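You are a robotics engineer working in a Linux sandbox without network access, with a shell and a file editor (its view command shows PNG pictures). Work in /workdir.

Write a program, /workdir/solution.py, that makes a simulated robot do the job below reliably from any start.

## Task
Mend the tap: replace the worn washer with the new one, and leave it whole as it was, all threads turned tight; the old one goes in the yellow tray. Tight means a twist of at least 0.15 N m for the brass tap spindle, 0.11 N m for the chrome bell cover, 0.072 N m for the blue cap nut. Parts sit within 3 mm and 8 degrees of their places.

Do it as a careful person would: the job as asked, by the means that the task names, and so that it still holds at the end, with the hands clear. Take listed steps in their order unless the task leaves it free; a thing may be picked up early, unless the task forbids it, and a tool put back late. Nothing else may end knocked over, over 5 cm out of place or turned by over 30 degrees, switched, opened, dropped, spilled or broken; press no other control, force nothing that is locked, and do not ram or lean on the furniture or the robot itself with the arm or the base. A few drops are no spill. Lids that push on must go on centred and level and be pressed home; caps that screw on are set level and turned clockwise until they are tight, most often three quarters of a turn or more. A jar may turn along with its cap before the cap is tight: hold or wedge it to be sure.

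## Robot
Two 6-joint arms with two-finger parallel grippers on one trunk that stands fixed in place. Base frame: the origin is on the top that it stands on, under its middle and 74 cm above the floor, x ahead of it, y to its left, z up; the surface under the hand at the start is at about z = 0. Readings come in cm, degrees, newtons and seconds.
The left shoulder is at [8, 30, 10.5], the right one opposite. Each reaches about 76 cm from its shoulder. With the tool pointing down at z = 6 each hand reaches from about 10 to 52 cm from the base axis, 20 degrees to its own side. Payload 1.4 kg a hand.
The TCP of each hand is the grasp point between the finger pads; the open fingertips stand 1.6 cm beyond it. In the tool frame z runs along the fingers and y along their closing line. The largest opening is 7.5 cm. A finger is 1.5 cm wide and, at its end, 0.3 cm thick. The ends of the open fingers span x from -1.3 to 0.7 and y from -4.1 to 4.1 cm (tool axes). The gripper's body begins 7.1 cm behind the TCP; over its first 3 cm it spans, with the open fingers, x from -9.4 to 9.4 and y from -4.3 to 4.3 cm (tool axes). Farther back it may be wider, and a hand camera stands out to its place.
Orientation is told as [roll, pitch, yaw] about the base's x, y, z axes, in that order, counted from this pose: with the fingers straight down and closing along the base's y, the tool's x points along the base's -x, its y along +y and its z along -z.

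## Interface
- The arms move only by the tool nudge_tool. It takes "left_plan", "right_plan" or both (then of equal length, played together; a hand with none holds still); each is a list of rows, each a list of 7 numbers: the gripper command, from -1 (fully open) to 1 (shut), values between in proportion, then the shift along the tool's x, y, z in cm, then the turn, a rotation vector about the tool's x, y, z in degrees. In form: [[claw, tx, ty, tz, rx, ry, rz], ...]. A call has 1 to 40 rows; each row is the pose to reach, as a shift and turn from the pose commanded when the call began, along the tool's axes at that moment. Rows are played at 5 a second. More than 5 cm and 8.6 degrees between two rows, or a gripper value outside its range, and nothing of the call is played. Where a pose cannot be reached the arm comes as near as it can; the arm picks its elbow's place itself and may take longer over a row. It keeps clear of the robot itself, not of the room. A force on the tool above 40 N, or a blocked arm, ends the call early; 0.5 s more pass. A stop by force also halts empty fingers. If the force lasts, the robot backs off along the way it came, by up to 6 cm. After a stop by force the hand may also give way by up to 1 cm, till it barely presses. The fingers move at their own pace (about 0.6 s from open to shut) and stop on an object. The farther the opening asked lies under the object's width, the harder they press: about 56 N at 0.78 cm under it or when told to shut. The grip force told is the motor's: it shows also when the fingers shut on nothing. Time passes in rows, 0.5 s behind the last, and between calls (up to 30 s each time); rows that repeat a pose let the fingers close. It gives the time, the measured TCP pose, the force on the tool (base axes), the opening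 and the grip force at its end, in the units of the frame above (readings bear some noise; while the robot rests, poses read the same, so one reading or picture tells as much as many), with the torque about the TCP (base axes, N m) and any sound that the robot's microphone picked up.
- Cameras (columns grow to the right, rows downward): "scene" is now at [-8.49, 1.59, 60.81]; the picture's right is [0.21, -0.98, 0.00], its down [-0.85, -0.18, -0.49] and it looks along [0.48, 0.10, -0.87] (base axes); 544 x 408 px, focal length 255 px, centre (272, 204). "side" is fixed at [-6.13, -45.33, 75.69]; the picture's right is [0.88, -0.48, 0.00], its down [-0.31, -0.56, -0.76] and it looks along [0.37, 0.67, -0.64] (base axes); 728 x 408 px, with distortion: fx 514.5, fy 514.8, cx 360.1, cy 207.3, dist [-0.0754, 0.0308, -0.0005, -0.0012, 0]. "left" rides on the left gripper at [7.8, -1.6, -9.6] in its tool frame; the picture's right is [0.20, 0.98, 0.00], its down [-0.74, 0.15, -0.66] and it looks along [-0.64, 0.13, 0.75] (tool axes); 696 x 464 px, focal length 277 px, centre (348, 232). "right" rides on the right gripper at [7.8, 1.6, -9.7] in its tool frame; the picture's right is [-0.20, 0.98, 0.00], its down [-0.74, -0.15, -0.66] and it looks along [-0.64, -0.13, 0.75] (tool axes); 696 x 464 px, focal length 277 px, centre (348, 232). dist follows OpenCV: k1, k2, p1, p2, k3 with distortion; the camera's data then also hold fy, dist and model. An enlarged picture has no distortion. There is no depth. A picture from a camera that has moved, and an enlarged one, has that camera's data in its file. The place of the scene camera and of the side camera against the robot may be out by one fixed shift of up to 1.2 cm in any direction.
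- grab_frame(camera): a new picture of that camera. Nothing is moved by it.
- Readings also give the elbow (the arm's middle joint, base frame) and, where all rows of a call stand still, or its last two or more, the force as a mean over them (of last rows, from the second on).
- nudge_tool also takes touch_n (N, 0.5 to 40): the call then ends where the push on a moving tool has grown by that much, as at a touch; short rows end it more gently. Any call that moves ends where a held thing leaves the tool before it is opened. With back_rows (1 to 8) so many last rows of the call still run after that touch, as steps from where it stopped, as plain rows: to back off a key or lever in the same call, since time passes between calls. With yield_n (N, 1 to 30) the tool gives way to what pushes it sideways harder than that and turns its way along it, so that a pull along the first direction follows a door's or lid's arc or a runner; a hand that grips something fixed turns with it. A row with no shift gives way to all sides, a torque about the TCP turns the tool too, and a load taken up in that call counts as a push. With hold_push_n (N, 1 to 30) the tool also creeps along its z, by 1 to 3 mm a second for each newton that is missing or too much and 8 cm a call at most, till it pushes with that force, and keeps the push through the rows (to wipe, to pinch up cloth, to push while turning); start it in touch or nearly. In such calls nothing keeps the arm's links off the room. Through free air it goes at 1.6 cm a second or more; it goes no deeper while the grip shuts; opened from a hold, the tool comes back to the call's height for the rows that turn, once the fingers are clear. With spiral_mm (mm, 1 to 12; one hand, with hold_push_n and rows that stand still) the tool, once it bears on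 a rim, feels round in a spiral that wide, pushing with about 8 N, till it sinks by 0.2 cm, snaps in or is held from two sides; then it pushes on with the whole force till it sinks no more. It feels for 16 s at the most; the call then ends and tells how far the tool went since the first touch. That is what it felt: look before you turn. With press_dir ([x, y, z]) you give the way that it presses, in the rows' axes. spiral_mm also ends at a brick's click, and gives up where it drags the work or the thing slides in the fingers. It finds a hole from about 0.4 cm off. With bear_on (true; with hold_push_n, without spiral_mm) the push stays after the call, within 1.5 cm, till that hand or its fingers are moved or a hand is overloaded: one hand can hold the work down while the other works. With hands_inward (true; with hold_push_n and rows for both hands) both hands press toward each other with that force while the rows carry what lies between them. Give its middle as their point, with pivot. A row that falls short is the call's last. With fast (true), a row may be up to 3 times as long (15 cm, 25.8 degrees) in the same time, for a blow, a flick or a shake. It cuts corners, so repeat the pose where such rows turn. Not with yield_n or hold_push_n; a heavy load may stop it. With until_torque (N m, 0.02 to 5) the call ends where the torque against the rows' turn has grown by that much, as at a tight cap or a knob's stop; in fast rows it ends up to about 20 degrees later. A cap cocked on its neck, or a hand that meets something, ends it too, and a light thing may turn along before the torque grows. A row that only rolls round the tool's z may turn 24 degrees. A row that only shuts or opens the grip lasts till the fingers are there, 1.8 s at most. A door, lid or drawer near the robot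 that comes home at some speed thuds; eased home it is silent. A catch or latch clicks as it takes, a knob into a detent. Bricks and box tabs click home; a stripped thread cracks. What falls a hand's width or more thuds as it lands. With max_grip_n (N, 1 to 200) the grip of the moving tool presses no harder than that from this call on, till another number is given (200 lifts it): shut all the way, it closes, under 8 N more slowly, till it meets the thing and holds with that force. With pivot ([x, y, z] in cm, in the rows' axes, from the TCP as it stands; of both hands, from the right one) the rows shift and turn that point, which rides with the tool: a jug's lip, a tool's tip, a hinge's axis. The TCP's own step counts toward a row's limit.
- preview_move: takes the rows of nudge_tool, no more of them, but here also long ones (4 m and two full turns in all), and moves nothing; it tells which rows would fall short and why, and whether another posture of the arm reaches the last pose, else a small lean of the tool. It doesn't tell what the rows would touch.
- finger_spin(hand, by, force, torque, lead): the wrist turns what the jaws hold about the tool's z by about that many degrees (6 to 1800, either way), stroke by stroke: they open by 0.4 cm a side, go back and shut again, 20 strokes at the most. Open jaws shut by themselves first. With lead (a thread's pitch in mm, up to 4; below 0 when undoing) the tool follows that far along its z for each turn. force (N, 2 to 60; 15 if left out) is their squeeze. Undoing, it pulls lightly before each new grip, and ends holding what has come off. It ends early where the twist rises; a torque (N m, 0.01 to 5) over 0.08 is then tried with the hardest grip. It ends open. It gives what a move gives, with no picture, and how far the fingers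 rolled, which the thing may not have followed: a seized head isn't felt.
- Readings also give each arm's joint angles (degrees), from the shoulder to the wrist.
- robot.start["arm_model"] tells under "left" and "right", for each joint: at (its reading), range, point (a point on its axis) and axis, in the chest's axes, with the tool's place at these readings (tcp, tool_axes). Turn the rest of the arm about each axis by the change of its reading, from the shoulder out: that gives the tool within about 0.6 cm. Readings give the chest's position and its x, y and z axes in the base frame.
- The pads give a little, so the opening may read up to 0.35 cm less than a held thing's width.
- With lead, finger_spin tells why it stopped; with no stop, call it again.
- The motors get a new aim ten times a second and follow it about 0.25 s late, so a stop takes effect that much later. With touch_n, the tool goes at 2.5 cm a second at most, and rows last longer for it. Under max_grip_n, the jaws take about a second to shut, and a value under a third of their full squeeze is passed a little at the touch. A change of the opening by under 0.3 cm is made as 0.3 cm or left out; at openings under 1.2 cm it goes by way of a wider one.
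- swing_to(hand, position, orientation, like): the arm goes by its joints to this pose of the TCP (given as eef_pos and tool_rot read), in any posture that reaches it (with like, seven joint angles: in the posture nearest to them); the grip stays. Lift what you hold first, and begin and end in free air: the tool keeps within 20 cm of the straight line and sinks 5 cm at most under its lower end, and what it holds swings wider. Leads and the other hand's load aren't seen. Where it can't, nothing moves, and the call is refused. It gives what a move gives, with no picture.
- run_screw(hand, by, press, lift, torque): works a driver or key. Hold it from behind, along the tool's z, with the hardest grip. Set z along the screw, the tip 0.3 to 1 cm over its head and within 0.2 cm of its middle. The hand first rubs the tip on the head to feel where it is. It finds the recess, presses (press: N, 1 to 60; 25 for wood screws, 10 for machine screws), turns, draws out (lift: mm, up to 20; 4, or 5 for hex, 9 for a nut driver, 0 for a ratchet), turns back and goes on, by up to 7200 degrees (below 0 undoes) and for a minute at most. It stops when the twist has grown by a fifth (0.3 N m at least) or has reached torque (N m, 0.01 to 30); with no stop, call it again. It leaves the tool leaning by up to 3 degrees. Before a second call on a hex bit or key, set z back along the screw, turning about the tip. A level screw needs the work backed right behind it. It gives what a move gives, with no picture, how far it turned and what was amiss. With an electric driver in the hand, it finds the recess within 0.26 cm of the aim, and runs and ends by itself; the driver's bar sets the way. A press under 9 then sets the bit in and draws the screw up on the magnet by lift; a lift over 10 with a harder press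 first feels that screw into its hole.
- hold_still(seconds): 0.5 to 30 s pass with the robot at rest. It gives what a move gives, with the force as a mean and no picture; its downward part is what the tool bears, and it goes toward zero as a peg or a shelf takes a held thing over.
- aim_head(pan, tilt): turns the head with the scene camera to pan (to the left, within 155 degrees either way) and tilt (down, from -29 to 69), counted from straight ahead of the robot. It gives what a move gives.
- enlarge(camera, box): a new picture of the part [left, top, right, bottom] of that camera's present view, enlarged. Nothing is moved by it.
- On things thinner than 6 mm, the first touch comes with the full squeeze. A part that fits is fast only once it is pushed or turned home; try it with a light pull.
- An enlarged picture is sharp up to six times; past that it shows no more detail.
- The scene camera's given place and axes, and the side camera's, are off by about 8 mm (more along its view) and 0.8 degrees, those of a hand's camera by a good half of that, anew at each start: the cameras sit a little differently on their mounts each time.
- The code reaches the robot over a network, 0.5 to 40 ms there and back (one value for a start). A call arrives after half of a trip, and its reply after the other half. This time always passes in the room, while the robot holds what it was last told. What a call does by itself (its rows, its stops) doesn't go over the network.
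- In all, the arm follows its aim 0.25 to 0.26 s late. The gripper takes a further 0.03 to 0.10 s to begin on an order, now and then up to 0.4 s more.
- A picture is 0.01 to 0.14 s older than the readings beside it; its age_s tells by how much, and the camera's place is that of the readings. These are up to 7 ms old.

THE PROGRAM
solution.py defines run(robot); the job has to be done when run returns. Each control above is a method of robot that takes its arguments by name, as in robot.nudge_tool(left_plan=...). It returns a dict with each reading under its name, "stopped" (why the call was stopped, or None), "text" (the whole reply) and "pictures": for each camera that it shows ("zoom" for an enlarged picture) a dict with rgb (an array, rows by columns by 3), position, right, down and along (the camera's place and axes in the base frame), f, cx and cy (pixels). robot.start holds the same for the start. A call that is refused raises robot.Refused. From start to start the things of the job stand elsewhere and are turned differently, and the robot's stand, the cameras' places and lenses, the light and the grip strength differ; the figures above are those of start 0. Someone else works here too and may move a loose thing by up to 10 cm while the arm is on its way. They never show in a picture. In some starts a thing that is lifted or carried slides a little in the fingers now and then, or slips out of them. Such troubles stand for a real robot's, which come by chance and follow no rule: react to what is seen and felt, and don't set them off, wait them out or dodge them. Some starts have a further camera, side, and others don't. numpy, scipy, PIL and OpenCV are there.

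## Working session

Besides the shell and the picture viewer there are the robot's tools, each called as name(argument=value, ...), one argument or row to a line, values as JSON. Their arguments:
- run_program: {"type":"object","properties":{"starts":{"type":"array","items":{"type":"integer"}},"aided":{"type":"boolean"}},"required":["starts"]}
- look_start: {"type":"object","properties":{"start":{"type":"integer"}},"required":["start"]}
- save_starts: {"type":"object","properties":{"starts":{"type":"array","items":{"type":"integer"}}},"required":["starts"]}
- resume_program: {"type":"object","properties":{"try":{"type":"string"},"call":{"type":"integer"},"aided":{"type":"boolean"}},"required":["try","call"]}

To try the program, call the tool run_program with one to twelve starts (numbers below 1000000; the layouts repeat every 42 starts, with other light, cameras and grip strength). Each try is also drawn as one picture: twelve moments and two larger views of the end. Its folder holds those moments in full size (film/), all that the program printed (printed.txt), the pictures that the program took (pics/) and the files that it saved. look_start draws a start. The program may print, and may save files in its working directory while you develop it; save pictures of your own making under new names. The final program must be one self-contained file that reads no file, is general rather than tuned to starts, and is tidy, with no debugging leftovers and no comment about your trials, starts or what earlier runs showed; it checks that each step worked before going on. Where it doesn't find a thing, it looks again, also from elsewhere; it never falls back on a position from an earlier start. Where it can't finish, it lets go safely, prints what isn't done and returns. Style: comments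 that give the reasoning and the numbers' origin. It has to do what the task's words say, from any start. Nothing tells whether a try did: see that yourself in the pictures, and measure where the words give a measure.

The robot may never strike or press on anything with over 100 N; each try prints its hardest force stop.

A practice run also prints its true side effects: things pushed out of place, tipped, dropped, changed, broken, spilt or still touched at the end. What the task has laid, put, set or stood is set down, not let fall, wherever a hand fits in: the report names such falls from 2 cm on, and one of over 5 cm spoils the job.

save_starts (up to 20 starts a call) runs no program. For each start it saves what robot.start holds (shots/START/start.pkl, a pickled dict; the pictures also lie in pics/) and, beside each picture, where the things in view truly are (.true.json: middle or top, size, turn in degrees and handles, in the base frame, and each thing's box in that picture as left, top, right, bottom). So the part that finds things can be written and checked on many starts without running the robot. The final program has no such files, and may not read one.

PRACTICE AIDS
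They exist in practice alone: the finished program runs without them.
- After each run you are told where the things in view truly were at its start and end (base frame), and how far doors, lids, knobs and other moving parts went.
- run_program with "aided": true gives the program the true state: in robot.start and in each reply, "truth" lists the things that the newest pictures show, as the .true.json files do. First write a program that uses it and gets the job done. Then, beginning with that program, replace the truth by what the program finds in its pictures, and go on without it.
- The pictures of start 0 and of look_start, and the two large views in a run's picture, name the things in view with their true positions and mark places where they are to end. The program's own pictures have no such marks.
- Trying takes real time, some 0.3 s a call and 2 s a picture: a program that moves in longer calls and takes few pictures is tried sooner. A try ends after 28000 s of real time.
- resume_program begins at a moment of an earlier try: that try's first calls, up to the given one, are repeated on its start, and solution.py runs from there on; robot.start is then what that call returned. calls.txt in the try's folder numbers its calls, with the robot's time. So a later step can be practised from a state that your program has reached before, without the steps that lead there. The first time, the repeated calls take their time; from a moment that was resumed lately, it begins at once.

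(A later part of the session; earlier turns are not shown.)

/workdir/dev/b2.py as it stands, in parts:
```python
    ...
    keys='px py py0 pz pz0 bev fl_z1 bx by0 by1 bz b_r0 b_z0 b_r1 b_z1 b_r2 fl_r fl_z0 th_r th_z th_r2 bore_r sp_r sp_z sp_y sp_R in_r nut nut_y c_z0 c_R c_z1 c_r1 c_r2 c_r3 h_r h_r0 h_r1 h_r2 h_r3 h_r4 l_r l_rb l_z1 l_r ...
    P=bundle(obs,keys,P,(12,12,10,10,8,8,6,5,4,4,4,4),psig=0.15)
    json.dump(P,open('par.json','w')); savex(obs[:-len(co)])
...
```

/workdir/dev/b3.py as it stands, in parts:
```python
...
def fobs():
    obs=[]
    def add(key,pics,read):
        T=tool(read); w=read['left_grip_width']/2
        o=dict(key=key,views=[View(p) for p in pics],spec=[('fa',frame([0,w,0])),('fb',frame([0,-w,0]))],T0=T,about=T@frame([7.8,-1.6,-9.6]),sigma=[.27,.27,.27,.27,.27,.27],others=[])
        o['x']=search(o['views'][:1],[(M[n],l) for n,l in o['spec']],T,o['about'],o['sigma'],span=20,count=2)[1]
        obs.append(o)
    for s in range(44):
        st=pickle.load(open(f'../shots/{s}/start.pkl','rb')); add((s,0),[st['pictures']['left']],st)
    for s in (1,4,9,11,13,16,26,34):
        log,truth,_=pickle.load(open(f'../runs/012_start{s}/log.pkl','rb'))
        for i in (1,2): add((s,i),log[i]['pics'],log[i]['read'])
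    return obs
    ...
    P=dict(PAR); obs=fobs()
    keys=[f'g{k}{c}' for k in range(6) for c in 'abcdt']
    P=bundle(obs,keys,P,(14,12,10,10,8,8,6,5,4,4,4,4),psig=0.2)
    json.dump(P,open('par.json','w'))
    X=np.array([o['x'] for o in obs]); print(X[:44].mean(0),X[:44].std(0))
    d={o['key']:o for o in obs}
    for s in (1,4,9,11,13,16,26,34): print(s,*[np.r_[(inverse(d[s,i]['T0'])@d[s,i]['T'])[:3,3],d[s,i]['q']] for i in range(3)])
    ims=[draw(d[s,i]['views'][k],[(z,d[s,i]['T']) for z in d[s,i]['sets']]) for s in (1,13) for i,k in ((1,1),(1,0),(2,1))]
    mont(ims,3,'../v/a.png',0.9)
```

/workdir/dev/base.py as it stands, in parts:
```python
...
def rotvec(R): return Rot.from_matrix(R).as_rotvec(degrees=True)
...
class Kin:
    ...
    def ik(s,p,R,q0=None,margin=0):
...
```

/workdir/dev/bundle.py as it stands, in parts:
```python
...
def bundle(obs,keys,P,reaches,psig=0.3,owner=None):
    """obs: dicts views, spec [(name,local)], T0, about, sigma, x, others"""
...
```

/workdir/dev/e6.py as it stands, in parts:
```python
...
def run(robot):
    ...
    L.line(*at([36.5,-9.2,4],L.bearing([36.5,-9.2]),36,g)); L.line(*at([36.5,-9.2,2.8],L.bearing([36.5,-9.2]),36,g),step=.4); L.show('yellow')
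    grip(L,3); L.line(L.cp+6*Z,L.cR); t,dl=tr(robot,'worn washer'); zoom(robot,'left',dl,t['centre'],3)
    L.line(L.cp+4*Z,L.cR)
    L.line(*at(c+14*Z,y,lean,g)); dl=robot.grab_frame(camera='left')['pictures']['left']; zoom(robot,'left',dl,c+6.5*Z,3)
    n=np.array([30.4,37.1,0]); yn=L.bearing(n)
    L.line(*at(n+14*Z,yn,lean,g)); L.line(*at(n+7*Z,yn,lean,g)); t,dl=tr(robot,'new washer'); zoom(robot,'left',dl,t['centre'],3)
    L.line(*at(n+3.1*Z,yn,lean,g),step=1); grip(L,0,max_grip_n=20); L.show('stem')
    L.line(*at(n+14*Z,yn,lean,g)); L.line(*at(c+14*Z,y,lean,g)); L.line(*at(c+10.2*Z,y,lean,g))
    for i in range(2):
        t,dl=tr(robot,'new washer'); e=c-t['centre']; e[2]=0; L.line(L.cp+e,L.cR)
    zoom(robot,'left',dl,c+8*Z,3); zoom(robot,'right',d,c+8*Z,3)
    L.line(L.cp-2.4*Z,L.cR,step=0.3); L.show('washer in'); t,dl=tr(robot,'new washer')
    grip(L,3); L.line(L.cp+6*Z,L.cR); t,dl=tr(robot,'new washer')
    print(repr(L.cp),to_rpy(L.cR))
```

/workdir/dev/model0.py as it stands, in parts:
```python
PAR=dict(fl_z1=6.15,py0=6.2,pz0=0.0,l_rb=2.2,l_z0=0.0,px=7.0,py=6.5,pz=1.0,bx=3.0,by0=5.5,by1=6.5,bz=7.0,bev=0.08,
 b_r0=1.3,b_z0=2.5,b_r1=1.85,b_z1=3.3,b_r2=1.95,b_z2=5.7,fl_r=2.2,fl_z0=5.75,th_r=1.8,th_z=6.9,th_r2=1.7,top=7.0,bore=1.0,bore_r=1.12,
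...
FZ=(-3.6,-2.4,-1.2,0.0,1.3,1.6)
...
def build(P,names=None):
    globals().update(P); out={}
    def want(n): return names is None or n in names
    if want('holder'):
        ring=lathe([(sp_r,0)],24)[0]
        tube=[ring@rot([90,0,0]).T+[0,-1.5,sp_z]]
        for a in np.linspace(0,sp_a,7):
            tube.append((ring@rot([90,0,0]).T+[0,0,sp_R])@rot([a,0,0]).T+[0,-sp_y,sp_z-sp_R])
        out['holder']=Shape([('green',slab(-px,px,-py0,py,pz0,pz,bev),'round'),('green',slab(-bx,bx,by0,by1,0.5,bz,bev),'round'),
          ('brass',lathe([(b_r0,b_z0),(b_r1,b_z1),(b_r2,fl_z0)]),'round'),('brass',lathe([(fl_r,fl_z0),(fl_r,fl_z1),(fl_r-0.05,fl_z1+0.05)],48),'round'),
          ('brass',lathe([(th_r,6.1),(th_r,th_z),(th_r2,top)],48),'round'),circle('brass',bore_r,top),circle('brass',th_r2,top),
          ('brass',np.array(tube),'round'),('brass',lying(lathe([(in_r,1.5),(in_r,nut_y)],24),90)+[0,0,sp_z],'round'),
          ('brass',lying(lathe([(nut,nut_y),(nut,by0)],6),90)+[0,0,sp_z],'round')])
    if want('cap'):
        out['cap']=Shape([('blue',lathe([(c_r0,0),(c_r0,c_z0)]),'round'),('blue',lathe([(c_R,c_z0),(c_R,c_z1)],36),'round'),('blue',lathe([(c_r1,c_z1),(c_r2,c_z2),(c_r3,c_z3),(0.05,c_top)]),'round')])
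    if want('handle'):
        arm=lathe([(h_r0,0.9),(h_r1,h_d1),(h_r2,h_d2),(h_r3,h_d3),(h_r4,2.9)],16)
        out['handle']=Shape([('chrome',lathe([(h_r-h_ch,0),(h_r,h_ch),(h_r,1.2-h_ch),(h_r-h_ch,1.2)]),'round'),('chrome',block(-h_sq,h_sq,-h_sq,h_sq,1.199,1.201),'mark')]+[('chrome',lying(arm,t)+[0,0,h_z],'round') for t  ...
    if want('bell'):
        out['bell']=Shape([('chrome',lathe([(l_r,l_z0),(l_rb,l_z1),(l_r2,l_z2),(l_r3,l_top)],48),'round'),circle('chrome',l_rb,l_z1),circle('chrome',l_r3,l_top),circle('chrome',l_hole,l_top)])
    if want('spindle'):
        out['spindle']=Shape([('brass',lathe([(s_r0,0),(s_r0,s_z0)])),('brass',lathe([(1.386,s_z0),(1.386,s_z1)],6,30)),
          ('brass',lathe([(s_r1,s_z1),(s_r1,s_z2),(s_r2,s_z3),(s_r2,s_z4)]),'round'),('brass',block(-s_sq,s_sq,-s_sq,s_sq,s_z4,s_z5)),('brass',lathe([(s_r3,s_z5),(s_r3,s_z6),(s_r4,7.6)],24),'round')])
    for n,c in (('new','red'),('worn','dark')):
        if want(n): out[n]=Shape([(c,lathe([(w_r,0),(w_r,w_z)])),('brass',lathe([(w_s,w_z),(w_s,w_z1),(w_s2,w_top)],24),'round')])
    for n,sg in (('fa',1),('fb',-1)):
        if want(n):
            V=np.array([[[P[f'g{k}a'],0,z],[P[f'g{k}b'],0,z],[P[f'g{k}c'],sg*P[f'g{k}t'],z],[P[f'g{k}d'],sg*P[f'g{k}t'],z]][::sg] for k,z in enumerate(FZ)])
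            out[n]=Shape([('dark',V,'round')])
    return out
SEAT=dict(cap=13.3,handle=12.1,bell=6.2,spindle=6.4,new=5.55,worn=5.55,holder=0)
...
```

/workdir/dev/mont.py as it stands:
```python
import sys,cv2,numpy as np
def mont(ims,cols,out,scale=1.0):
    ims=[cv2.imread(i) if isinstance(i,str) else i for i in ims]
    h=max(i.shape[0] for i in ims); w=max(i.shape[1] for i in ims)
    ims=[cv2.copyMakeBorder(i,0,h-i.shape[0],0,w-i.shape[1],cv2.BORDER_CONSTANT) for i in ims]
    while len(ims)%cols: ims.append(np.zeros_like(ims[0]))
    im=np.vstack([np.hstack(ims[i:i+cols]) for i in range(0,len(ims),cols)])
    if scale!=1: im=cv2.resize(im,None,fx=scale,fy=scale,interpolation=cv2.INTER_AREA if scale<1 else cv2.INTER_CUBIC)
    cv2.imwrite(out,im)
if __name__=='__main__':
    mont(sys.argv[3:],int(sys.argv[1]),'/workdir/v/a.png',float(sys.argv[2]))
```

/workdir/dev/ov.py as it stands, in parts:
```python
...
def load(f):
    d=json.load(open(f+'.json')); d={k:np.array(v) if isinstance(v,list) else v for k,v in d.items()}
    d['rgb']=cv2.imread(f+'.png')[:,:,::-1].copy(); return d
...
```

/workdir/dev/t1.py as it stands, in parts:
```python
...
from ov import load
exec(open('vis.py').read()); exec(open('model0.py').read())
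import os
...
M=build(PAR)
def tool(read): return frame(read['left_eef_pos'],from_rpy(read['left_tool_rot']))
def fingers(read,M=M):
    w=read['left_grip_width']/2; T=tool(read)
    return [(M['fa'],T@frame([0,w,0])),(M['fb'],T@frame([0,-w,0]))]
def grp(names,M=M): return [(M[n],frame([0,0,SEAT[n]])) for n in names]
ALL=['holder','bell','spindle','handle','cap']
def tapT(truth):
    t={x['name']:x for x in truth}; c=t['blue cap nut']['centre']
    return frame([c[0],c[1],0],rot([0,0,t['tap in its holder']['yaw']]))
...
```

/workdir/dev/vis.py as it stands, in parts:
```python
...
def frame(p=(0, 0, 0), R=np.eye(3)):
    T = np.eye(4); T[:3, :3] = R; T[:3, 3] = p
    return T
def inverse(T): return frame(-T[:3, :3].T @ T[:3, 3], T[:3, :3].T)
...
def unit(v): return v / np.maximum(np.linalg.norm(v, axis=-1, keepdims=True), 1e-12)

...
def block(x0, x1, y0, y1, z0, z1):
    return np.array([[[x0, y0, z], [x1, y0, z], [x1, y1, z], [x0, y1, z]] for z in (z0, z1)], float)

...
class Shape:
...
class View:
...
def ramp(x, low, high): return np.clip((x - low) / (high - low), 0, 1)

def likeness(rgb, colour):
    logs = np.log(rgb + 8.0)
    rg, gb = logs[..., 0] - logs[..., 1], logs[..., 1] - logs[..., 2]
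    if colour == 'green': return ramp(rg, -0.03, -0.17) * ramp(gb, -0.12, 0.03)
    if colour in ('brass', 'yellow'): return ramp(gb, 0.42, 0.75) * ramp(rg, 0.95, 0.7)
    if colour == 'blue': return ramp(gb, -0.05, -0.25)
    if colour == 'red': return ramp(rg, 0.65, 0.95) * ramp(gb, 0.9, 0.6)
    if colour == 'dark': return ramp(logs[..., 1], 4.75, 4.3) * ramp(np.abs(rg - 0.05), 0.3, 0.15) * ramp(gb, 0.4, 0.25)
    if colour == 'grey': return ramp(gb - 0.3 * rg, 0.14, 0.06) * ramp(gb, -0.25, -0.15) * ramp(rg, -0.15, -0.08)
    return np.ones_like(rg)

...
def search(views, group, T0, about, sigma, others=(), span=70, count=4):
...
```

View /workdir/v/a.png

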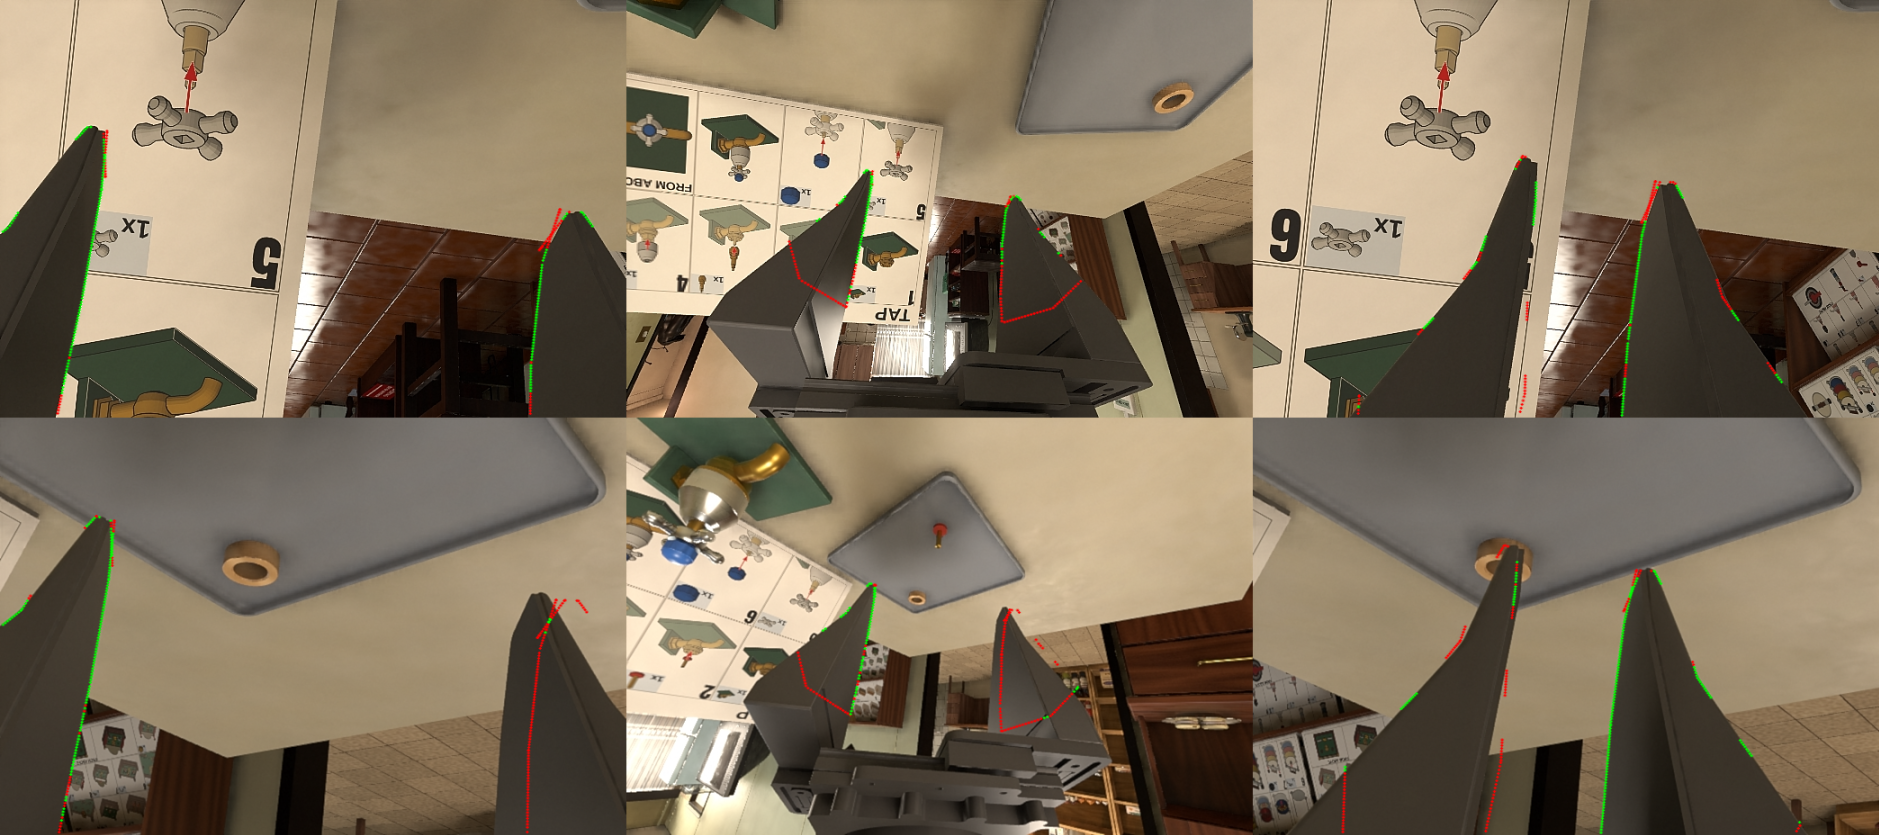

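```bash
cd /workdir/dev && python3 - <<'E'
import json
s=open('model0.py').read()
i=s.index("            V=np.array([[[P[f'g{k}a']"); j=s.index("            out[n]=Shape([('dark',V")
s=s[:i]+'''            V=np.concatenate([block(P[f'g{k}a'],P[f'g{k}b'],min(0,sg*P[f'g{k}t']),max(0,sg*P[f'g{k}t']),z,z)[:1] for k,z in enumerate(FZ[:-1]+(P['gtip'],))])
'''+s[j:]
s=s.replace("PAR=dict(","PAR=dict(gtip=1.6,")
s=s.replace("    return out","    out['root']=Shape([('dark',block(-6,1.6,-9,9,-7.5,-3.3))])\n    return out")
open('model0.py','w').write(s)
P=json.load(open('par.json'))
for k,(a,b,t) in enumerate(((-3.3,0.85,1.7),(-2.85,0.8,1.08),(-2.25,0.78,0.67),(-1.6,0.76,0.42),(-0.75,0.72,0.22),(-0.1,0.5,0.17))):
    P.update({f'g{k}a':a,f'g{k}b':b,f'g{k}t':t})
json.dump(P,open('par.json','w'))
s=open('vis.py').read()
s=s.replace("ramp(logs[..., 1], 4.75, 4.3) * ramp(np.abs(rg - 0.05), 0.3, 0.15) * ramp(gb, 0.4, 0.25)","ramp(logs[..., 1], 5.2, 4.4) * ramp(np.abs(rg - 0.05), 0.3, 0.15) * ramp(gb, 0.4, 0.2)")
open('vis.py','w').write(s)
s=open('b3.py').read()
s=s.replace("'abcdt']","'abt']+['gtip']").replace("others=[]","others=[(M['root'],T)]").replace("o['sigma'],span=20,count=2","o['sigma'],o['others'],span=20,count=3").replace("psig=0.2","psig=0.1")
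open('b3.py','w').write(s)
E
python3 b3.py
```

```text
reach 14 q 0.598 maxd gtip 0.171
reach 12 q 0.719 maxd g5a 0.021
reach 10 q 0.748 maxd g5a 0.016
reach 10 q 0.754 maxd g3a 0.003
reach 8 q 0.745 maxd g4a 0.011
reach 8 q 0.748 maxd g1t 0.003
reach 6 q 0.759 maxd g5a 0.026
reach 5 q 0.777 maxd g5a 0.018
reach 4 q 0.78 maxd g5a 0.022
reach 4 q 0.78 maxd g5a 0.013
reach 4 q 0.781 maxd g5b 0.008
reach 4 q 0.778 maxd g5a 0.005
g0a=-3.30(0.10) g0b=0.80(0.08) g0t=1.66(0.07) g1a=-2.85(0.10) g1b=0.69(0.03) g1t=1.17(0.02) g2a=-2.25(0.10) g2b=0.65(0.03) g2t=0.73(0.01) g3a=-1.73(0.03) g3b=0.66(0.03) g3t=0.52(0.01) g4a=-0.57(0.03) g4b=0.69(0.03) g4t=0.26(0.01) g5a=-0.24(0.06) g5b=0.55(0.04) g5t=0.17(0.10) gtip=1.43(0.02)
[-0.05 -0.02 -0.02  0.02 -0.01  0.  ] [0.18 0.27 0.16 0.07 0.04 0.05]
1 [-0.16  0.28 -0.33  0.58] [-0.13  0.25 -0.56  0.92] [-0.1   0.28 -0.55  0.78]
4 [-0.12  0.65  0.12  1.  ] [-0.15  0.68  0.15  0.95] [-0.05  0.63 -0.02  0.79]
9 [-0.19 -0.28 -0.06  1.  ] [-0.23 -0.26 -0.02  0.91] [-0.14 -0.27 -0.15  0.85]
11 [-0.24 -0.34 -0.01  0.55] [-0.14 -0.46 -0.11  0.57] [ 0.16 -0.69 -0.67  0.97]
13 [-0.13 -0.24  0.04  0.53] [-0.7   0.11  0.85  0.98] [-0.26 -0.06  0.13  0.5 ]
16 [ 0.16  0.   -0.11  0.98] [ 0.14  0.04 -0.11  0.97] [ 0.21  0.02 -0.2   0.84]
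26 [ 0.03  0.38 -0.07  0.98] [ 0.07  0.36 -0.1   0.98] [ 0.13  0.35 -0.16  0.8 ]
34 [0.04 0.24 0.08 0.77] [-0.03  0.26  0.38  0.93] [0.01 0.28 0.27 0.78]
```

View /workdir/v/a.png

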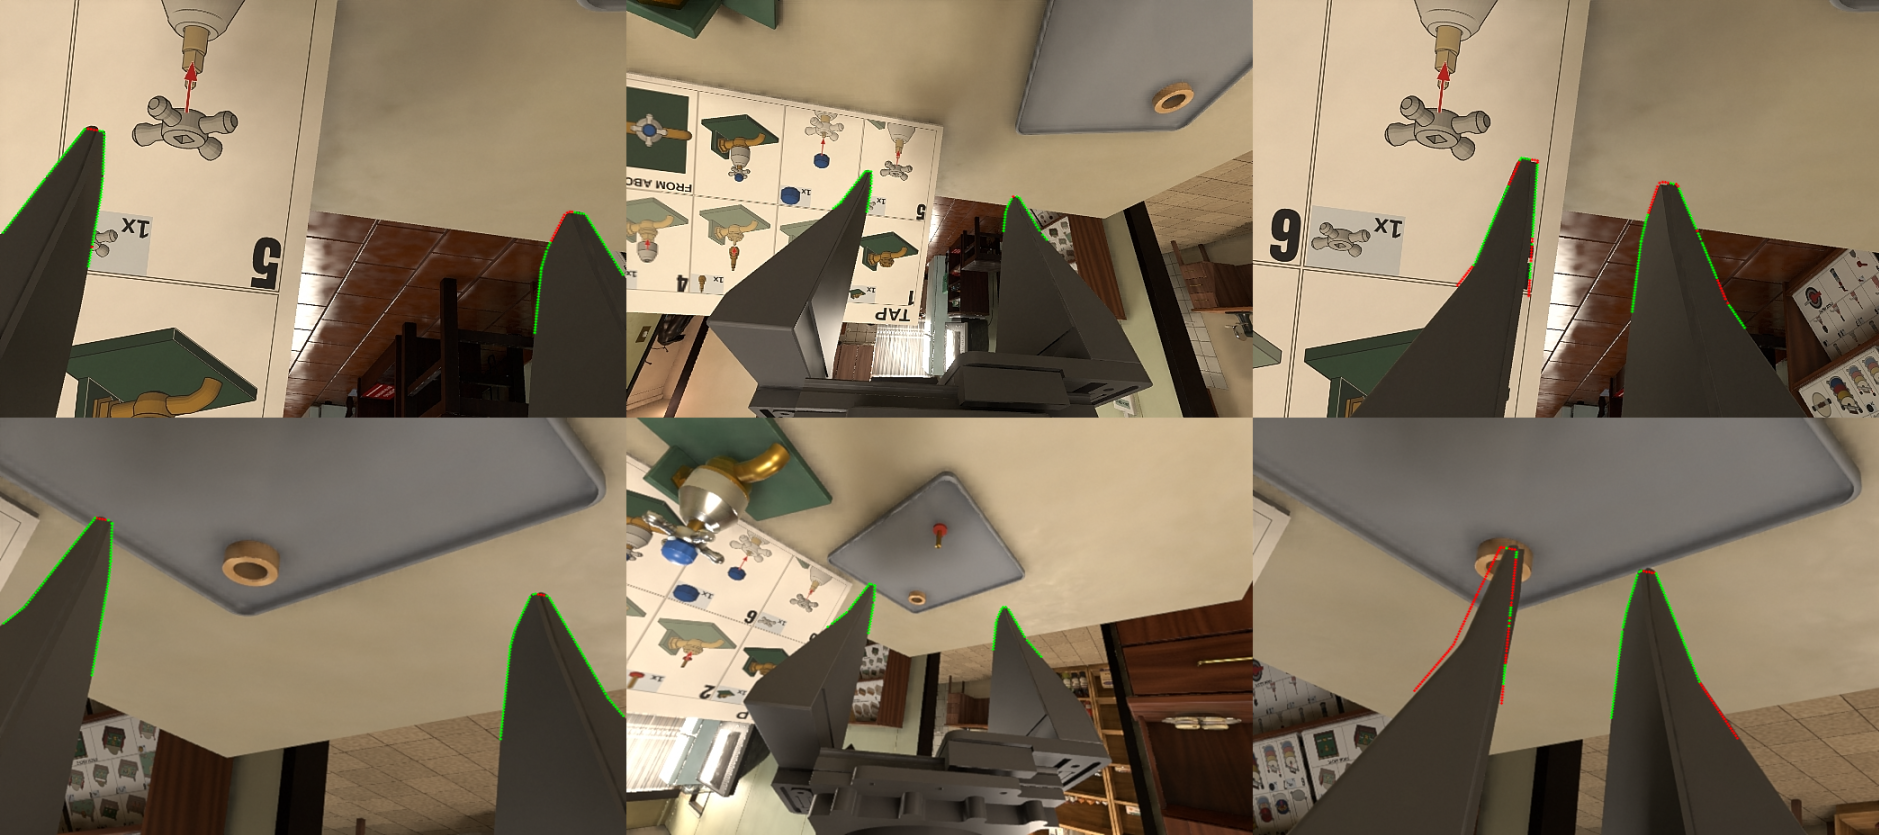

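```bash
cd /workdir/dev && python3 - <<'E'
s=open('b3.py').read()
s=s.replace("""        o['x']=search(o['views'][:1],[(M[n],l) for n,l in o['spec']],T,o['about'],o['sigma'],o['others'],span=20,count=3)[1]""",
"""        ray=unit(np.array([-7.8,1.6,10.6])); best=None
        for dd in (-1,-.5,0,.5,1):
            r=search(o['views'][:1],[(M[n],l) for n,l in o['spec']],T@frame(dd*ray),o['about'],o['sigma'],o['others'],span=20,count=1)
            if best is None or r[2]>best[0]: best=(r[2],r[1]+np.r_[dd*ray,0,0,0])
        o['x']=best[1]""").replace("for i in (1,2):","for i in (1,):").replace("for i in range(3)","for i in range(2)").replace("(14,12,10,10,8,8,6,5,4,4,4,4)","(6,5,4,4,4,4,3,3)").replace("[.27,.27,.27,.27,.27,.27]","[.35,.35,.35,.3,.3,.3]")
s=s[:s.index("    ims=[draw")]+"""    print(np.sort([o['q'] for o in obs]))
    pickle.dump({s:inverse(d[s,1]['T0'])@d[s,1]['T'] for s in (1,4,9,11,13,16,26,34)},open('he.pkl','wb'))
"""
open('b3.py','w').write(s)
E
python3 b3.py | tail -13
cat > k1.py <<'E'
from t1 import *
he=pickle.load(open('he.pkl','rb')); x0=pickle.load(open('x0.pkl','rb')); data={}
for s in (1,4,9,11,13,16,26,34):
    log,truth,am=pickle.load(open(f'../runs/012_start{s}/log.pkl','rb')); data[s]=(am,[])
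    for i in range(3,10):
        e=log[i]; vs=[View(p) for p in e['pics']]; ab=tool(e['read'])
        T,x,q,sets=search(vs,grp(ALL),tapT(truth),ab,[.8,.8,.8,4,4,4],[(a,W@he[s]) for a,W in fingers(e['read'])])
        tool_in_tap=inverse(T)@ab@he[s]
        data[s][1].append(dict(tag=e['tag'],q=np.array(e['read']['left_joint angles']),read=ab,true=tapT(truth)@tool_in_tap,qual=q,cmd=frame(*e['cmd']),chest=e['read']['chest position']))
pickle.dump(data,open('kin.pkl','wb'))
E
python3 k1.py; cat > k2.py <<'E'
from t1 import *
data=pickle.load(open('kin.pkl','rb'))
for s,(am,L) in data.items():
    K=Kin(am['left'],np.array(L[0]['chest'])); print('start',s)
    for e in L:
        qr,_=K.ik(e['read'][:3,3],e['read'][:3,:3],e['q']); qt,_=K.ik(e['true'][:3,3],e['true'][:3,:3],e['q'],-10)
        print(' ',e['tag'],round(e['qual'],2),'dp',e['true'][:3,3]-e['read'][:3,3],'dR',rotvec(e['true'][:3,:3]@e['read'][:3,:3].T).round(1),'dq',(qt-qr)[K.free].round(1),'q',e['q'][K.free].round(0),'fk',abs(qr-e['q']).max().round(1))
E
python3 k2.py
```

```text
reach 3 q 0.865 maxd g5a 0.004
g0a=-3.30(0.10) g0b=0.75(0.07) g0t=1.62(0.08) g1a=-2.85(0.10) g1b=0.71(0.04) g1t=1.11(0.04) g2a=-2.26(0.10) g2b=0.64(0.03) g2t=0.73(0.01) g3a=-1.73(0.04) g3b=0.66(0.03) g3t=0.51(0.01) g4a=-0.55(0.04) g4b=0.68(0.03) g4t=0.25(0.01) g5a=-0.33(0.06) g5b=0.54(0.04) g5t=0.17(0.10) gtip=1.40(0.02)
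[-0.02 -0.01 -0.06  0.03 -0.01 -0.01] [0.24 0.3  0.23 0.08 0.04 0.06]
1 [-0.07  0.27 -0.59  1.  ] [-0.12  0.25 -0.54  0.92]
4 [-0.11  0.66  0.15  1.  ] [-0.14  0.68  0.18  0.95]
9 [-0.18 -0.28 -0.04  1.  ] [-0.21 -0.26  0.01  0.92]
11 [-0.23 -0.35  0.    0.59] [ 0.15 -0.66 -0.54  0.93]
13 [-0.15 -0.23  0.09  0.51] [-0.69  0.11  0.88  0.98]
16 [ 0.19  0.   -0.1   0.98] [ 0.16  0.04 -0.08  0.98]
26 [ 0.06  0.38 -0.07  0.98] [ 0.08  0.36 -0.08  0.97]
34 [0.05 0.24 0.12 0.78] [-0.01  0.26  0.4   0.95]
[0.39 0.42 0.5  0.51 0.52 0.54 0.54 0.59 0.68 0.7  0.7  0.75 0.76 0.78 0.78 0.78 0.88 0.89 0.91 0.92 0.92 0.92 0.93 0.95 0.95 0.97 0.97 0.98 0.98 0.98 0.98
 0.98 0.98 0.98 0.98 0.99 0.99 1.   1.   1.   1.   1.   1.   1.   1.   1.   1.   1.   1.   1.   1.   1.  ]
start 1
  a 0.79 dp [ 0.11 -0.13  0.12] dR [ 2.  -2.   1.2] dq [ 1.9  0.3 -0.5  0.   3.8  1.7] q [40. -2. 90. 68. 90.  0.] fk 0.1
  b 0.8 dp [-0.   -0.23  0.02] dR [ 2.1 -2.4  0.4] dq [ 2.2 -0.5  0.4 -1.2  3.6  1.9] q [ 36.   3.  88.  76.  69. -58.] fk 0.1
  c 0.8 dp [ 0.02 -0.07  0.2 ] dR [ 1.8 -2.1  1.2] dq [ 1.8 -0.2 -0.1 -0.1  3.8  1.7] q [40. -3. 96. 64. 90.  0.] fk 0.1
  d 0.71 dp [ 0.11 -0.14  0.19] dR [ 1.6 -1.8  0.7] dq [ 1.4  0.6 -0.8  0.7  2.8  1.7] q [ 45.   3.  89.  75. 110.  57.] fk 0.0
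  e 0.81 dp [-0.09 -0.2   0.18] dR [ 1.9 -2.2  1. ] dq [ 2.3 -0.1 -0.2 -0.1  4.   1.8] q [40. -3. 95. 64. 90.  0.] fk 0.1
  f 0.88 dp [-0.05 -0.06  0.17] dR [ 1.6 -2.4  1.1] dq [ 2.5 -0.5  0.2 -0.3  4.1  2.1] q [ 40. -16. 106.  65.  90.   0.] fk 0.1
  g 0.82 dp [ 0.02 -0.15  0.13] dR [ 1.7 -2.2  1.1] dq [ 2.7 -0.2 -0.  -0.3  4.   2.3] q [ 40. -21. 116.  61.  90.  -0.] fk 0.1
start 4
  a 0.81 dp [ 0.13  1.22 -0.75] dR [1.9 3.9 1.9] dq [-1.9  2.5 -2.5  4.2 -1.   0.4] q [41. 18. 67. 71. 90.  0.] fk 0.1
  b 0.79 dp [-0.1   1.17 -0.53] dR [2.6 3.9 1.6] dq [-1.4  2.9 -3.4  5.1 -0.2  0.3] q [ 37.  24.  62.  80.  70. -56.] fk 0.3
  c 0.82 dp [-0.    1.27 -0.7 ] dR [1.8 3.6 1.8] dq [-1.8  1.8 -1.5  3.7 -0.9  0.3] q [41. 17. 74. 66. 90. -0.] fk 0.1
  d 0.71 dp [ 0.29  1.19 -0.62] dR [1.7 3.1 1.9] dq [-1.9  2.1 -2.   3.3 -0.9  0.1] q [ 44.  24.  63.  80. 110.  56.] fk 0.1
  e 0.81 dp [-0.09  1.14 -0.72] dR [1.9 3.6 1.6] dq [-1.6  1.9 -1.5  3.6 -0.8  0.4] q [41. 17. 73. 66. 90.  0.] fk 0.2
  f 0.87 dp [-0.13  1.16 -0.66] dR [1.7 3.5 1.6] dq [-1.9  1.5 -0.8  3.1 -0.9  0.1] q [41.  3. 89. 64. 90.  0.] fk 0.1
  g 0.82 dp [-0.02  1.15 -0.69] dR [1.9 3.7 1.7] dq [-2.1  2.  -1.1  3.2 -1.  -0.1] q [ 41.  -2. 102.  57.  90.   0.] fk 0.1
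start 9
  a 0.77 dp [-1.39 -1.42  0.21] dR [-3.8  0.5  2.5] dq [ 3.2 -1.4  1.5 -3.2  0.5  6.1] q [ 63. -10.  97.  69.  90.   1.] fk 0.1
  b 0.78 dp [-1.23 -1.24  0.06] dR [-2.4  0.1  2.7] dq [ 3.1 -1.8  2.1 -4.5  0.3  6.3] q [ 57.  -5.  96.  76.  70. -58.] fk 0.1
  c 0.8 dp [-1.32 -1.25  0.28] dR [-4.1  0.4  2.3] dq [ 2.9 -2.   1.9 -3.5  0.3  5.6] q [ 63. -10. 102.  64.  90.  -0.] fk 0.1
  d 0.75 dp [-1.22 -1.62 -0.1 ] dR [-4.8 -0.1  3. ] dq [ 3.  -1.   1.5 -2.8 -0.1  6.6] q [ 68.  -5.  96.  76. 110.  58.] fk 0.1
  e 0.81 dp [-1.45 -1.33  0.29] dR [-4.1  0.3  2.1] dq [ 3.2 -2.   1.8 -3.4  0.4  5.7] q [ 63. -10. 102.  65.  90.   0.] fk 0.1
  f 0.83 dp [-1.4  -1.1   0.34] dR [-4.5  0.5  1.9] dq [ 3.5 -2.6  1.7 -3.   0.2  6. ] q [ 63. -23. 110.  68.  90.  -0.] fk 0.1
  g 0.77 dp [-1.3  -1.29  0.2 ] dR [-4.1  0.6  2.5] dq [ 4.  -1.9  1.4 -2.9  0.7  6.9] q [ 62. -28. 120.  65.  90.  -0.] fk 0.1
start 11
  a 0.76 dp [-0.07  0.47 -0.39] dR [ 0.6  1.7 -4.4] dq [-1.   1.1 -0.9  1.7 -2.1 -5. ] q [20. 11. 76. 69. 90.  0.] fk 0.1
  b 0.78 dp [ 0.05  0.09 -0.21] dR [-0.7  0.7 -4.3] dq [-0.7  1.4 -1.4  2.3 -1.9 -5. ] q [ 16.  16.  72.  78.  70. -57.] fk 0.0
  c 0.77 dp [-0.22  0.47 -0.36] dR [ 0.3  1.3 -4.7] dq [-1.   0.4  0.1  1.  -2.3 -5.2] q [20. 10. 82. 64. 90. -0.] fk 0.1
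  d 0.72 dp [-0.33  0.42 -0.31] dR [ 0.5  3.4 -4.1] dq [-1.   1.3 -1.4  1.7 -2.  -5. ] q [ 24.  16.  72.  78. 110.  56.] fk 0.2
  e 0.77 dp [-0.26  0.39 -0.33] dR [ 0.4  1.3 -4.8] dq [-0.8  0.4  0.   1.1 -2.2 -5.1] q [21. 10. 81. 65. 90.  0.] fk 0.1
  f 0.8 dp [-0.41  0.45 -0.33] dR [ 0.4  1.1 -4.7] dq [-1.  -0.1  0.6  0.8 -2.2 -5.2] q [21. -3. 96. 64. 90.  0.] fk 0.1
  g 0.64 dp [-0.34  0.43 -0.44] dR [ 0.2  1.2 -4.7] dq [-1.2  0.1  0.7  0.6 -2.5 -5.4] q [ 21.  -8. 107.  57.  90.   0.] fk 0.1
start 13
  a 0.71 dp [-0.06 -0.03 -0.05] dR [ 0.6 -0.7 -2.1] dq [ 0.4 -0.4  0.6 -0.5  0.1 -1.9] q [34. 16. 69. 71. 90.  0.] fk 0.1
  b 0.78 dp [-0.06 -0.32  0.05] dR [ 0.  -1.5 -2.2] dq [ 0.7 -0.6  0.8 -0.8  0.4 -1.8] q [ 30.  22.  65.  80.  70. -56.] fk 0.0
  c 0.76 dp [-0.19  0.02 -0.  ] dR [ 0.3 -1.  -2.2] dq [ 0.4 -1.1  1.5 -1.1  0.  -2. ] q [34. 16. 75. 66. 90. -0.] fk 0.1
  d 0.73 dp [-0.25 -0.1  -0.12] dR [ 0.4  0.3 -1.9] dq [ 0.3 -0.3  0.7 -0.4 -0.2 -1.7] q [ 38.  22.  64.  80. 110.  56.] fk 0.1
  e 0.79 dp [-0.28 -0.12  0.03] dR [ 0.5 -1.  -2.3] dq [ 0.7 -1.   1.4 -1.   0.2 -1.9] q [34. 16. 75. 66. 90.  0.] fk 0.1
  f 0.65 dp [-0.19 -0.12  0.23] dR [ 0.7 -0.3 -2.1] dq [ 0.6  0.  -0.6  0.7  0.1 -1.6] q [34.  2. 90. 64. 90.  0.] fk 0.1
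  g 0.7 dp [-0.13 -0.15 -0.07] dR [ 0.5 -1.  -2.2] dq [ 0.8 -0.6  0.8 -0.8  0.3 -1.7] q [ 34.  -4. 103.  57.  90.   0.] fk 0.1
start 16
  a 0.75 dp [-0.29  0.31 -0.36] dR [-1.3  1.9 -0.1] dq [-1.2 -0.2  0.8  0.3 -2.4 -0.3] q [31. 13. 74. 70. 90.  0.] fk 0.1
  b 0.74 dp [-0.37  0.21 -0.18] dR [-1.2  1.8  0. ] dq [-0.9  0.   0.5  0.8 -2.1 -0.5] q [ 27.  19.  69.  79.  70. -56.] fk 0.1
  c 0.79 dp [-0.45  0.46 -0.27] dR [-1.5  1.6 -0.2] dq [-1.3 -1.   1.7 -0.1 -2.5 -0.5] q [31. 12. 79. 65. 90. -0.] fk 0.1
  d 0.73 dp [-0.27  0.27 -0.42] dR [-1.4  2.   0.5] dq [-1.2 -0.1  0.9  0.1 -2.4 -0.1] q [ 34.  19.  70.  79. 110.  56.] fk 0.1
  e 0.75 dp [-0.57  0.3  -0.28] dR [-1.5  1.5 -0.3] dq [-1.  -1.1  1.8 -0.2 -2.4 -0.4] q [31. 12. 79. 65. 90.  0.] fk 0.1
  f 0.79 dp [-0.71  0.33 -0.28] dR [-1.5  1.3 -0.4] dq [-1.  -1.4  1.9 -0.1 -2.4 -0.5] q [31. -1. 94. 63. 90.  0.] fk 0.1
  g 0.64 dp [-0.6   0.37 -0.43] dR [-1.7  1.4 -0.4] dq [-1.4 -1.3  2.  -0.4 -2.7 -0.8] q [ 31.  -6. 106.  57.  90.   0.] fk 0.1
start 26
  a 0.78 dp [ 0.29  0.55 -0.5 ] dR [3.7 0.1 0.4] dq [ 0.3  2.1 -2.1  2.6  2.7 -0.3] q [42. 18. 67. 71. 90.  0.] fk 0.2
  b 0.74 dp [ 0.11  0.42 -0.5 ] dR [ 3.7 -0.1 -0.2] dq [ 0.7  2.  -2.2  2.5  3.  -0.1] q [ 38.  24.  62.  81.  70. -56.] fk 0.1
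  c 0.77 dp [ 0.14  0.67 -0.43] dR [ 3.4 -0.2  0.3] dq [ 0.3  1.2 -1.   1.9  2.7 -0.4] q [42. 17. 73. 66. 90. -0.] fk 0.1
  d 0.7 dp [ 0.39  0.67 -0.3 ] dR [ 3.2 -0.1 -0.2] dq [-0.1  1.7 -1.8  2.   2.3 -0.8] q [ 45.  24.  61.  81. 110.  56.] fk 0.1
  e 0.75 dp [ 0.02  0.49 -0.47] dR [ 3.5 -0.3  0.1] dq [ 0.7  1.2 -0.9  1.8  2.9 -0.3] q [42. 17. 73. 66. 90.  0.] fk 0.1
  f 0.84 dp [-0.01  0.61 -0.47] dR [ 3.3 -0.6  0. ] dq [ 0.7  0.6  0.1  1.1  2.9 -0.4] q [42.  4. 89. 64. 90.  0.] fk 0.1
  g 0.73 dp [ 0.18  0.5  -0.52] dR [ 3.5 -0.1  0.2] dq [ 0.6  1.6 -0.8  1.5  2.7 -0.3] q [ 42.  -2. 101.  57.  90.   0.] fk 0.1
start 34
  a 0.71 dp [ 0.06  0.15 -0.16] dR [ 1.  -0.3 -2. ] dq [ 0.   0.3  0.   0.3 -0.  -2.1] q [51. -7. 95. 68. 90.  0.] fk 0.1
  b 0.82 dp [-0.06 -0.06 -0.12] dR [ 0.4 -0.6 -2.2] dq [ 0.5  0.3 -0.1  0.4  0.3 -1.9] q [ 46.  -2.  93.  76.  70. -58.] fk 0.0
  c 0.7 dp [-0.06  0.24 -0.11] dR [ 0.6 -0.6 -2.1] dq [ 0.1 -0.4  0.6 -0.1  0.  -2.1] q [ 51.  -8. 100.  64.  90.  -0.] fk 0.1
  d 0.71 dp [-0.05  0.29 -0.13] dR [ 1.1  0.4 -2.1] dq [-0.2 -0.   0.3 -0.  -0.2 -2.5] q [ 56.  -2.  93.  76. 110.  58.] fk 0.1
  e 0.72 dp [-0.14  0.19 -0.11] dR [ 0.7 -0.6 -2.4] dq [ 0.3 -0.4  0.6 -0.  -0.  -2.2] q [51. -7. 99. 64. 90.  0.] fk 0.1
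  f 0.67 dp [-0.17  0.3  -0.09] dR [ 0.5 -0.9 -2.6] dq [ 0.4 -1.   0.9 -0.1  0.  -2.5] q [ 51. -20. 109.  67.  90.   0.] fk 0.1
  g 0.61 dp [-0.05  0.25 -0.18] dR [ 0.6 -0.6 -2.2] dq [ 0.1 -0.5  0.7 -0.1 -0.1 -2.3] q [ 51. -26. 119.  63.  90.   0.] fk 0.1
```

```bash
cd /workdir
cd dev && python3 - <<'E'
from t1 import *
data=pickle.load(open('kin.pkl','rb'))
for s in (1,4,9,13):
    print(s,' '.join(str(np.r_[e['read'][:3,3]-e['cmd'][:3,3]].round(2)) for e in data[s][1]))
    print('   ',' '.join(str(rotvec(e['read'][:3,:3]@e['cmd'][:3,:3].T).round(1)) for e in data[s][1]))
st=pickle.load(open('../shots/3/start.pkl','rb')); print({k:v for k,v in st['pictures']['left'].items() if k!='rgb'})
rows=[]
for s in range(42):
    t={}
    for c in ('scene','left','right','side'):
        f=f'../shots/{s}/pics/000_{c}.true.json'
        if os.path.exists(f):
            j=json.load(open(f)); j=j if isinstance(j,list) else j.get('things',j)
            t.update({x['name']:x for x in j})
    pol=lambda n:(np.hypot(t[n]['centre'][0]-6,t[n]['centre'][1]-30),np.degrees(np.arctan2(t[n]['centre'][1]-30,t[n]['centre'][0]-6))) if n in t else (np.nan,np.nan)
    rows.append([*pol('blue cap nut'),*pol('grey parts tray'),*pol('new washer'),*pol('yellow tray'),t['grey parts tray']['yaw'],np.hypot(*(np.array(t['blue cap nut']['centre'])-t['grey parts tray']['centre'])[:2])])
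rows=np.array(rows); print('tap r,b tray r,b washer r,b yellow r,b trayyaw dist'); print(np.nanmin(rows,0)); print(np.nanmedian(rows,0)); print(np.nanmax(rows,0))
E
```

```text
1 [-0.06  0.28 -0.16] [-0.01  0.03  0.01] [ 0.01  0.07 -0.07] [ 0.07 -0.02  0.  ] [-0.03 -0.    0.03] [ 0.2  -0.1   0.05] [0.12 0.08 0.05]
    [0.3 0.4 0.7] [-0.2 -0.1  0.1] [-0.1  0.2  0.1] [-0.8  0.  -0. ] [0.1 0.2 0.4] [-0.3 -0.2  0.2] [0.1 0.1 0.3]
4 [0.24 0.16 0.02] [ 0.03 -0.02  0.15] [ 0.02  0.14 -0.15] [0.01 0.07 0.02] [ 0.07 -0.06 -0.15] [ 0.12 -0.03 -0.1 ] [-0.01  0.    0.01]
    [ 0.  -0.3  0.5] [-0.1 -0.4  0.3] [ 0.3  0.3 -0.1] [-0.3  0.  -0.3] [0.1 0.3 0.1] [0.3 0.3 0.3] [0.2 0.4 0.1]
9 [-0.1   0.15 -0.02] [-0.11  0.04 -0.07] [-0.01 -0.06 -0.08] [0.02 0.07 0.  ] [-0.12 -0.05 -0.01] [ 0.16 -0.27  0.07] [ 0.07 -0.11  0.16]
    [0.2 0.2 0.6] [ 0.  -0.2  0.4] [-0.1  0.2 -0.1] [-0.2  0.  -0.3] [0.3 0.1 0.1] [-0.1 -0.  -0.3] [ 0.3  0.3 -0.2]
13 [0.08 0.24 0.1 ] [-0.07  0.03  0.04] [ 0.2   0.11 -0.16] [0.04 0.12 0.02] [-0.01 -0.02 -0.08] [ 0.07 -0.    0.13] [-0.14  0.14  0.16]
    [-0.1 -0.2  0.7] [ 0.  -0.3  0. ] [ 0.2  0.2 -0.2] [-0.   0.1 -0.1] [0.3 0.1 0.5] [ 0.2 -0.   0.4] [ 0.2 -0.   0.4]
{'position': array([32.04, 28.14, 21.21]), 'right': array([-0.2 ,  0.98, -0.  ]), 'down': array([0.74, 0.16, 0.65]), 'along': array([ 0.64,  0.13, -0.76]), 'f': 276.8, 'cx': 348.0, 'cy': 232.0, 'age_s': 0.041}
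tap r,b tray r,b washer r,b yellow r,b trayyaw dist
[  21.94  -69.05   23.48   -1.22   15.04  -18.52   36.34  -69.78 -133.     22.17]
[ 31.65 -37.46  31.63  17.71  24.46   7.99  51.   -54.19 -87.5   29.88]
[ 42.36 -13.89  47.9   38.4   39.3   39.13  62.77 -42.57 -67.    39.91]
```

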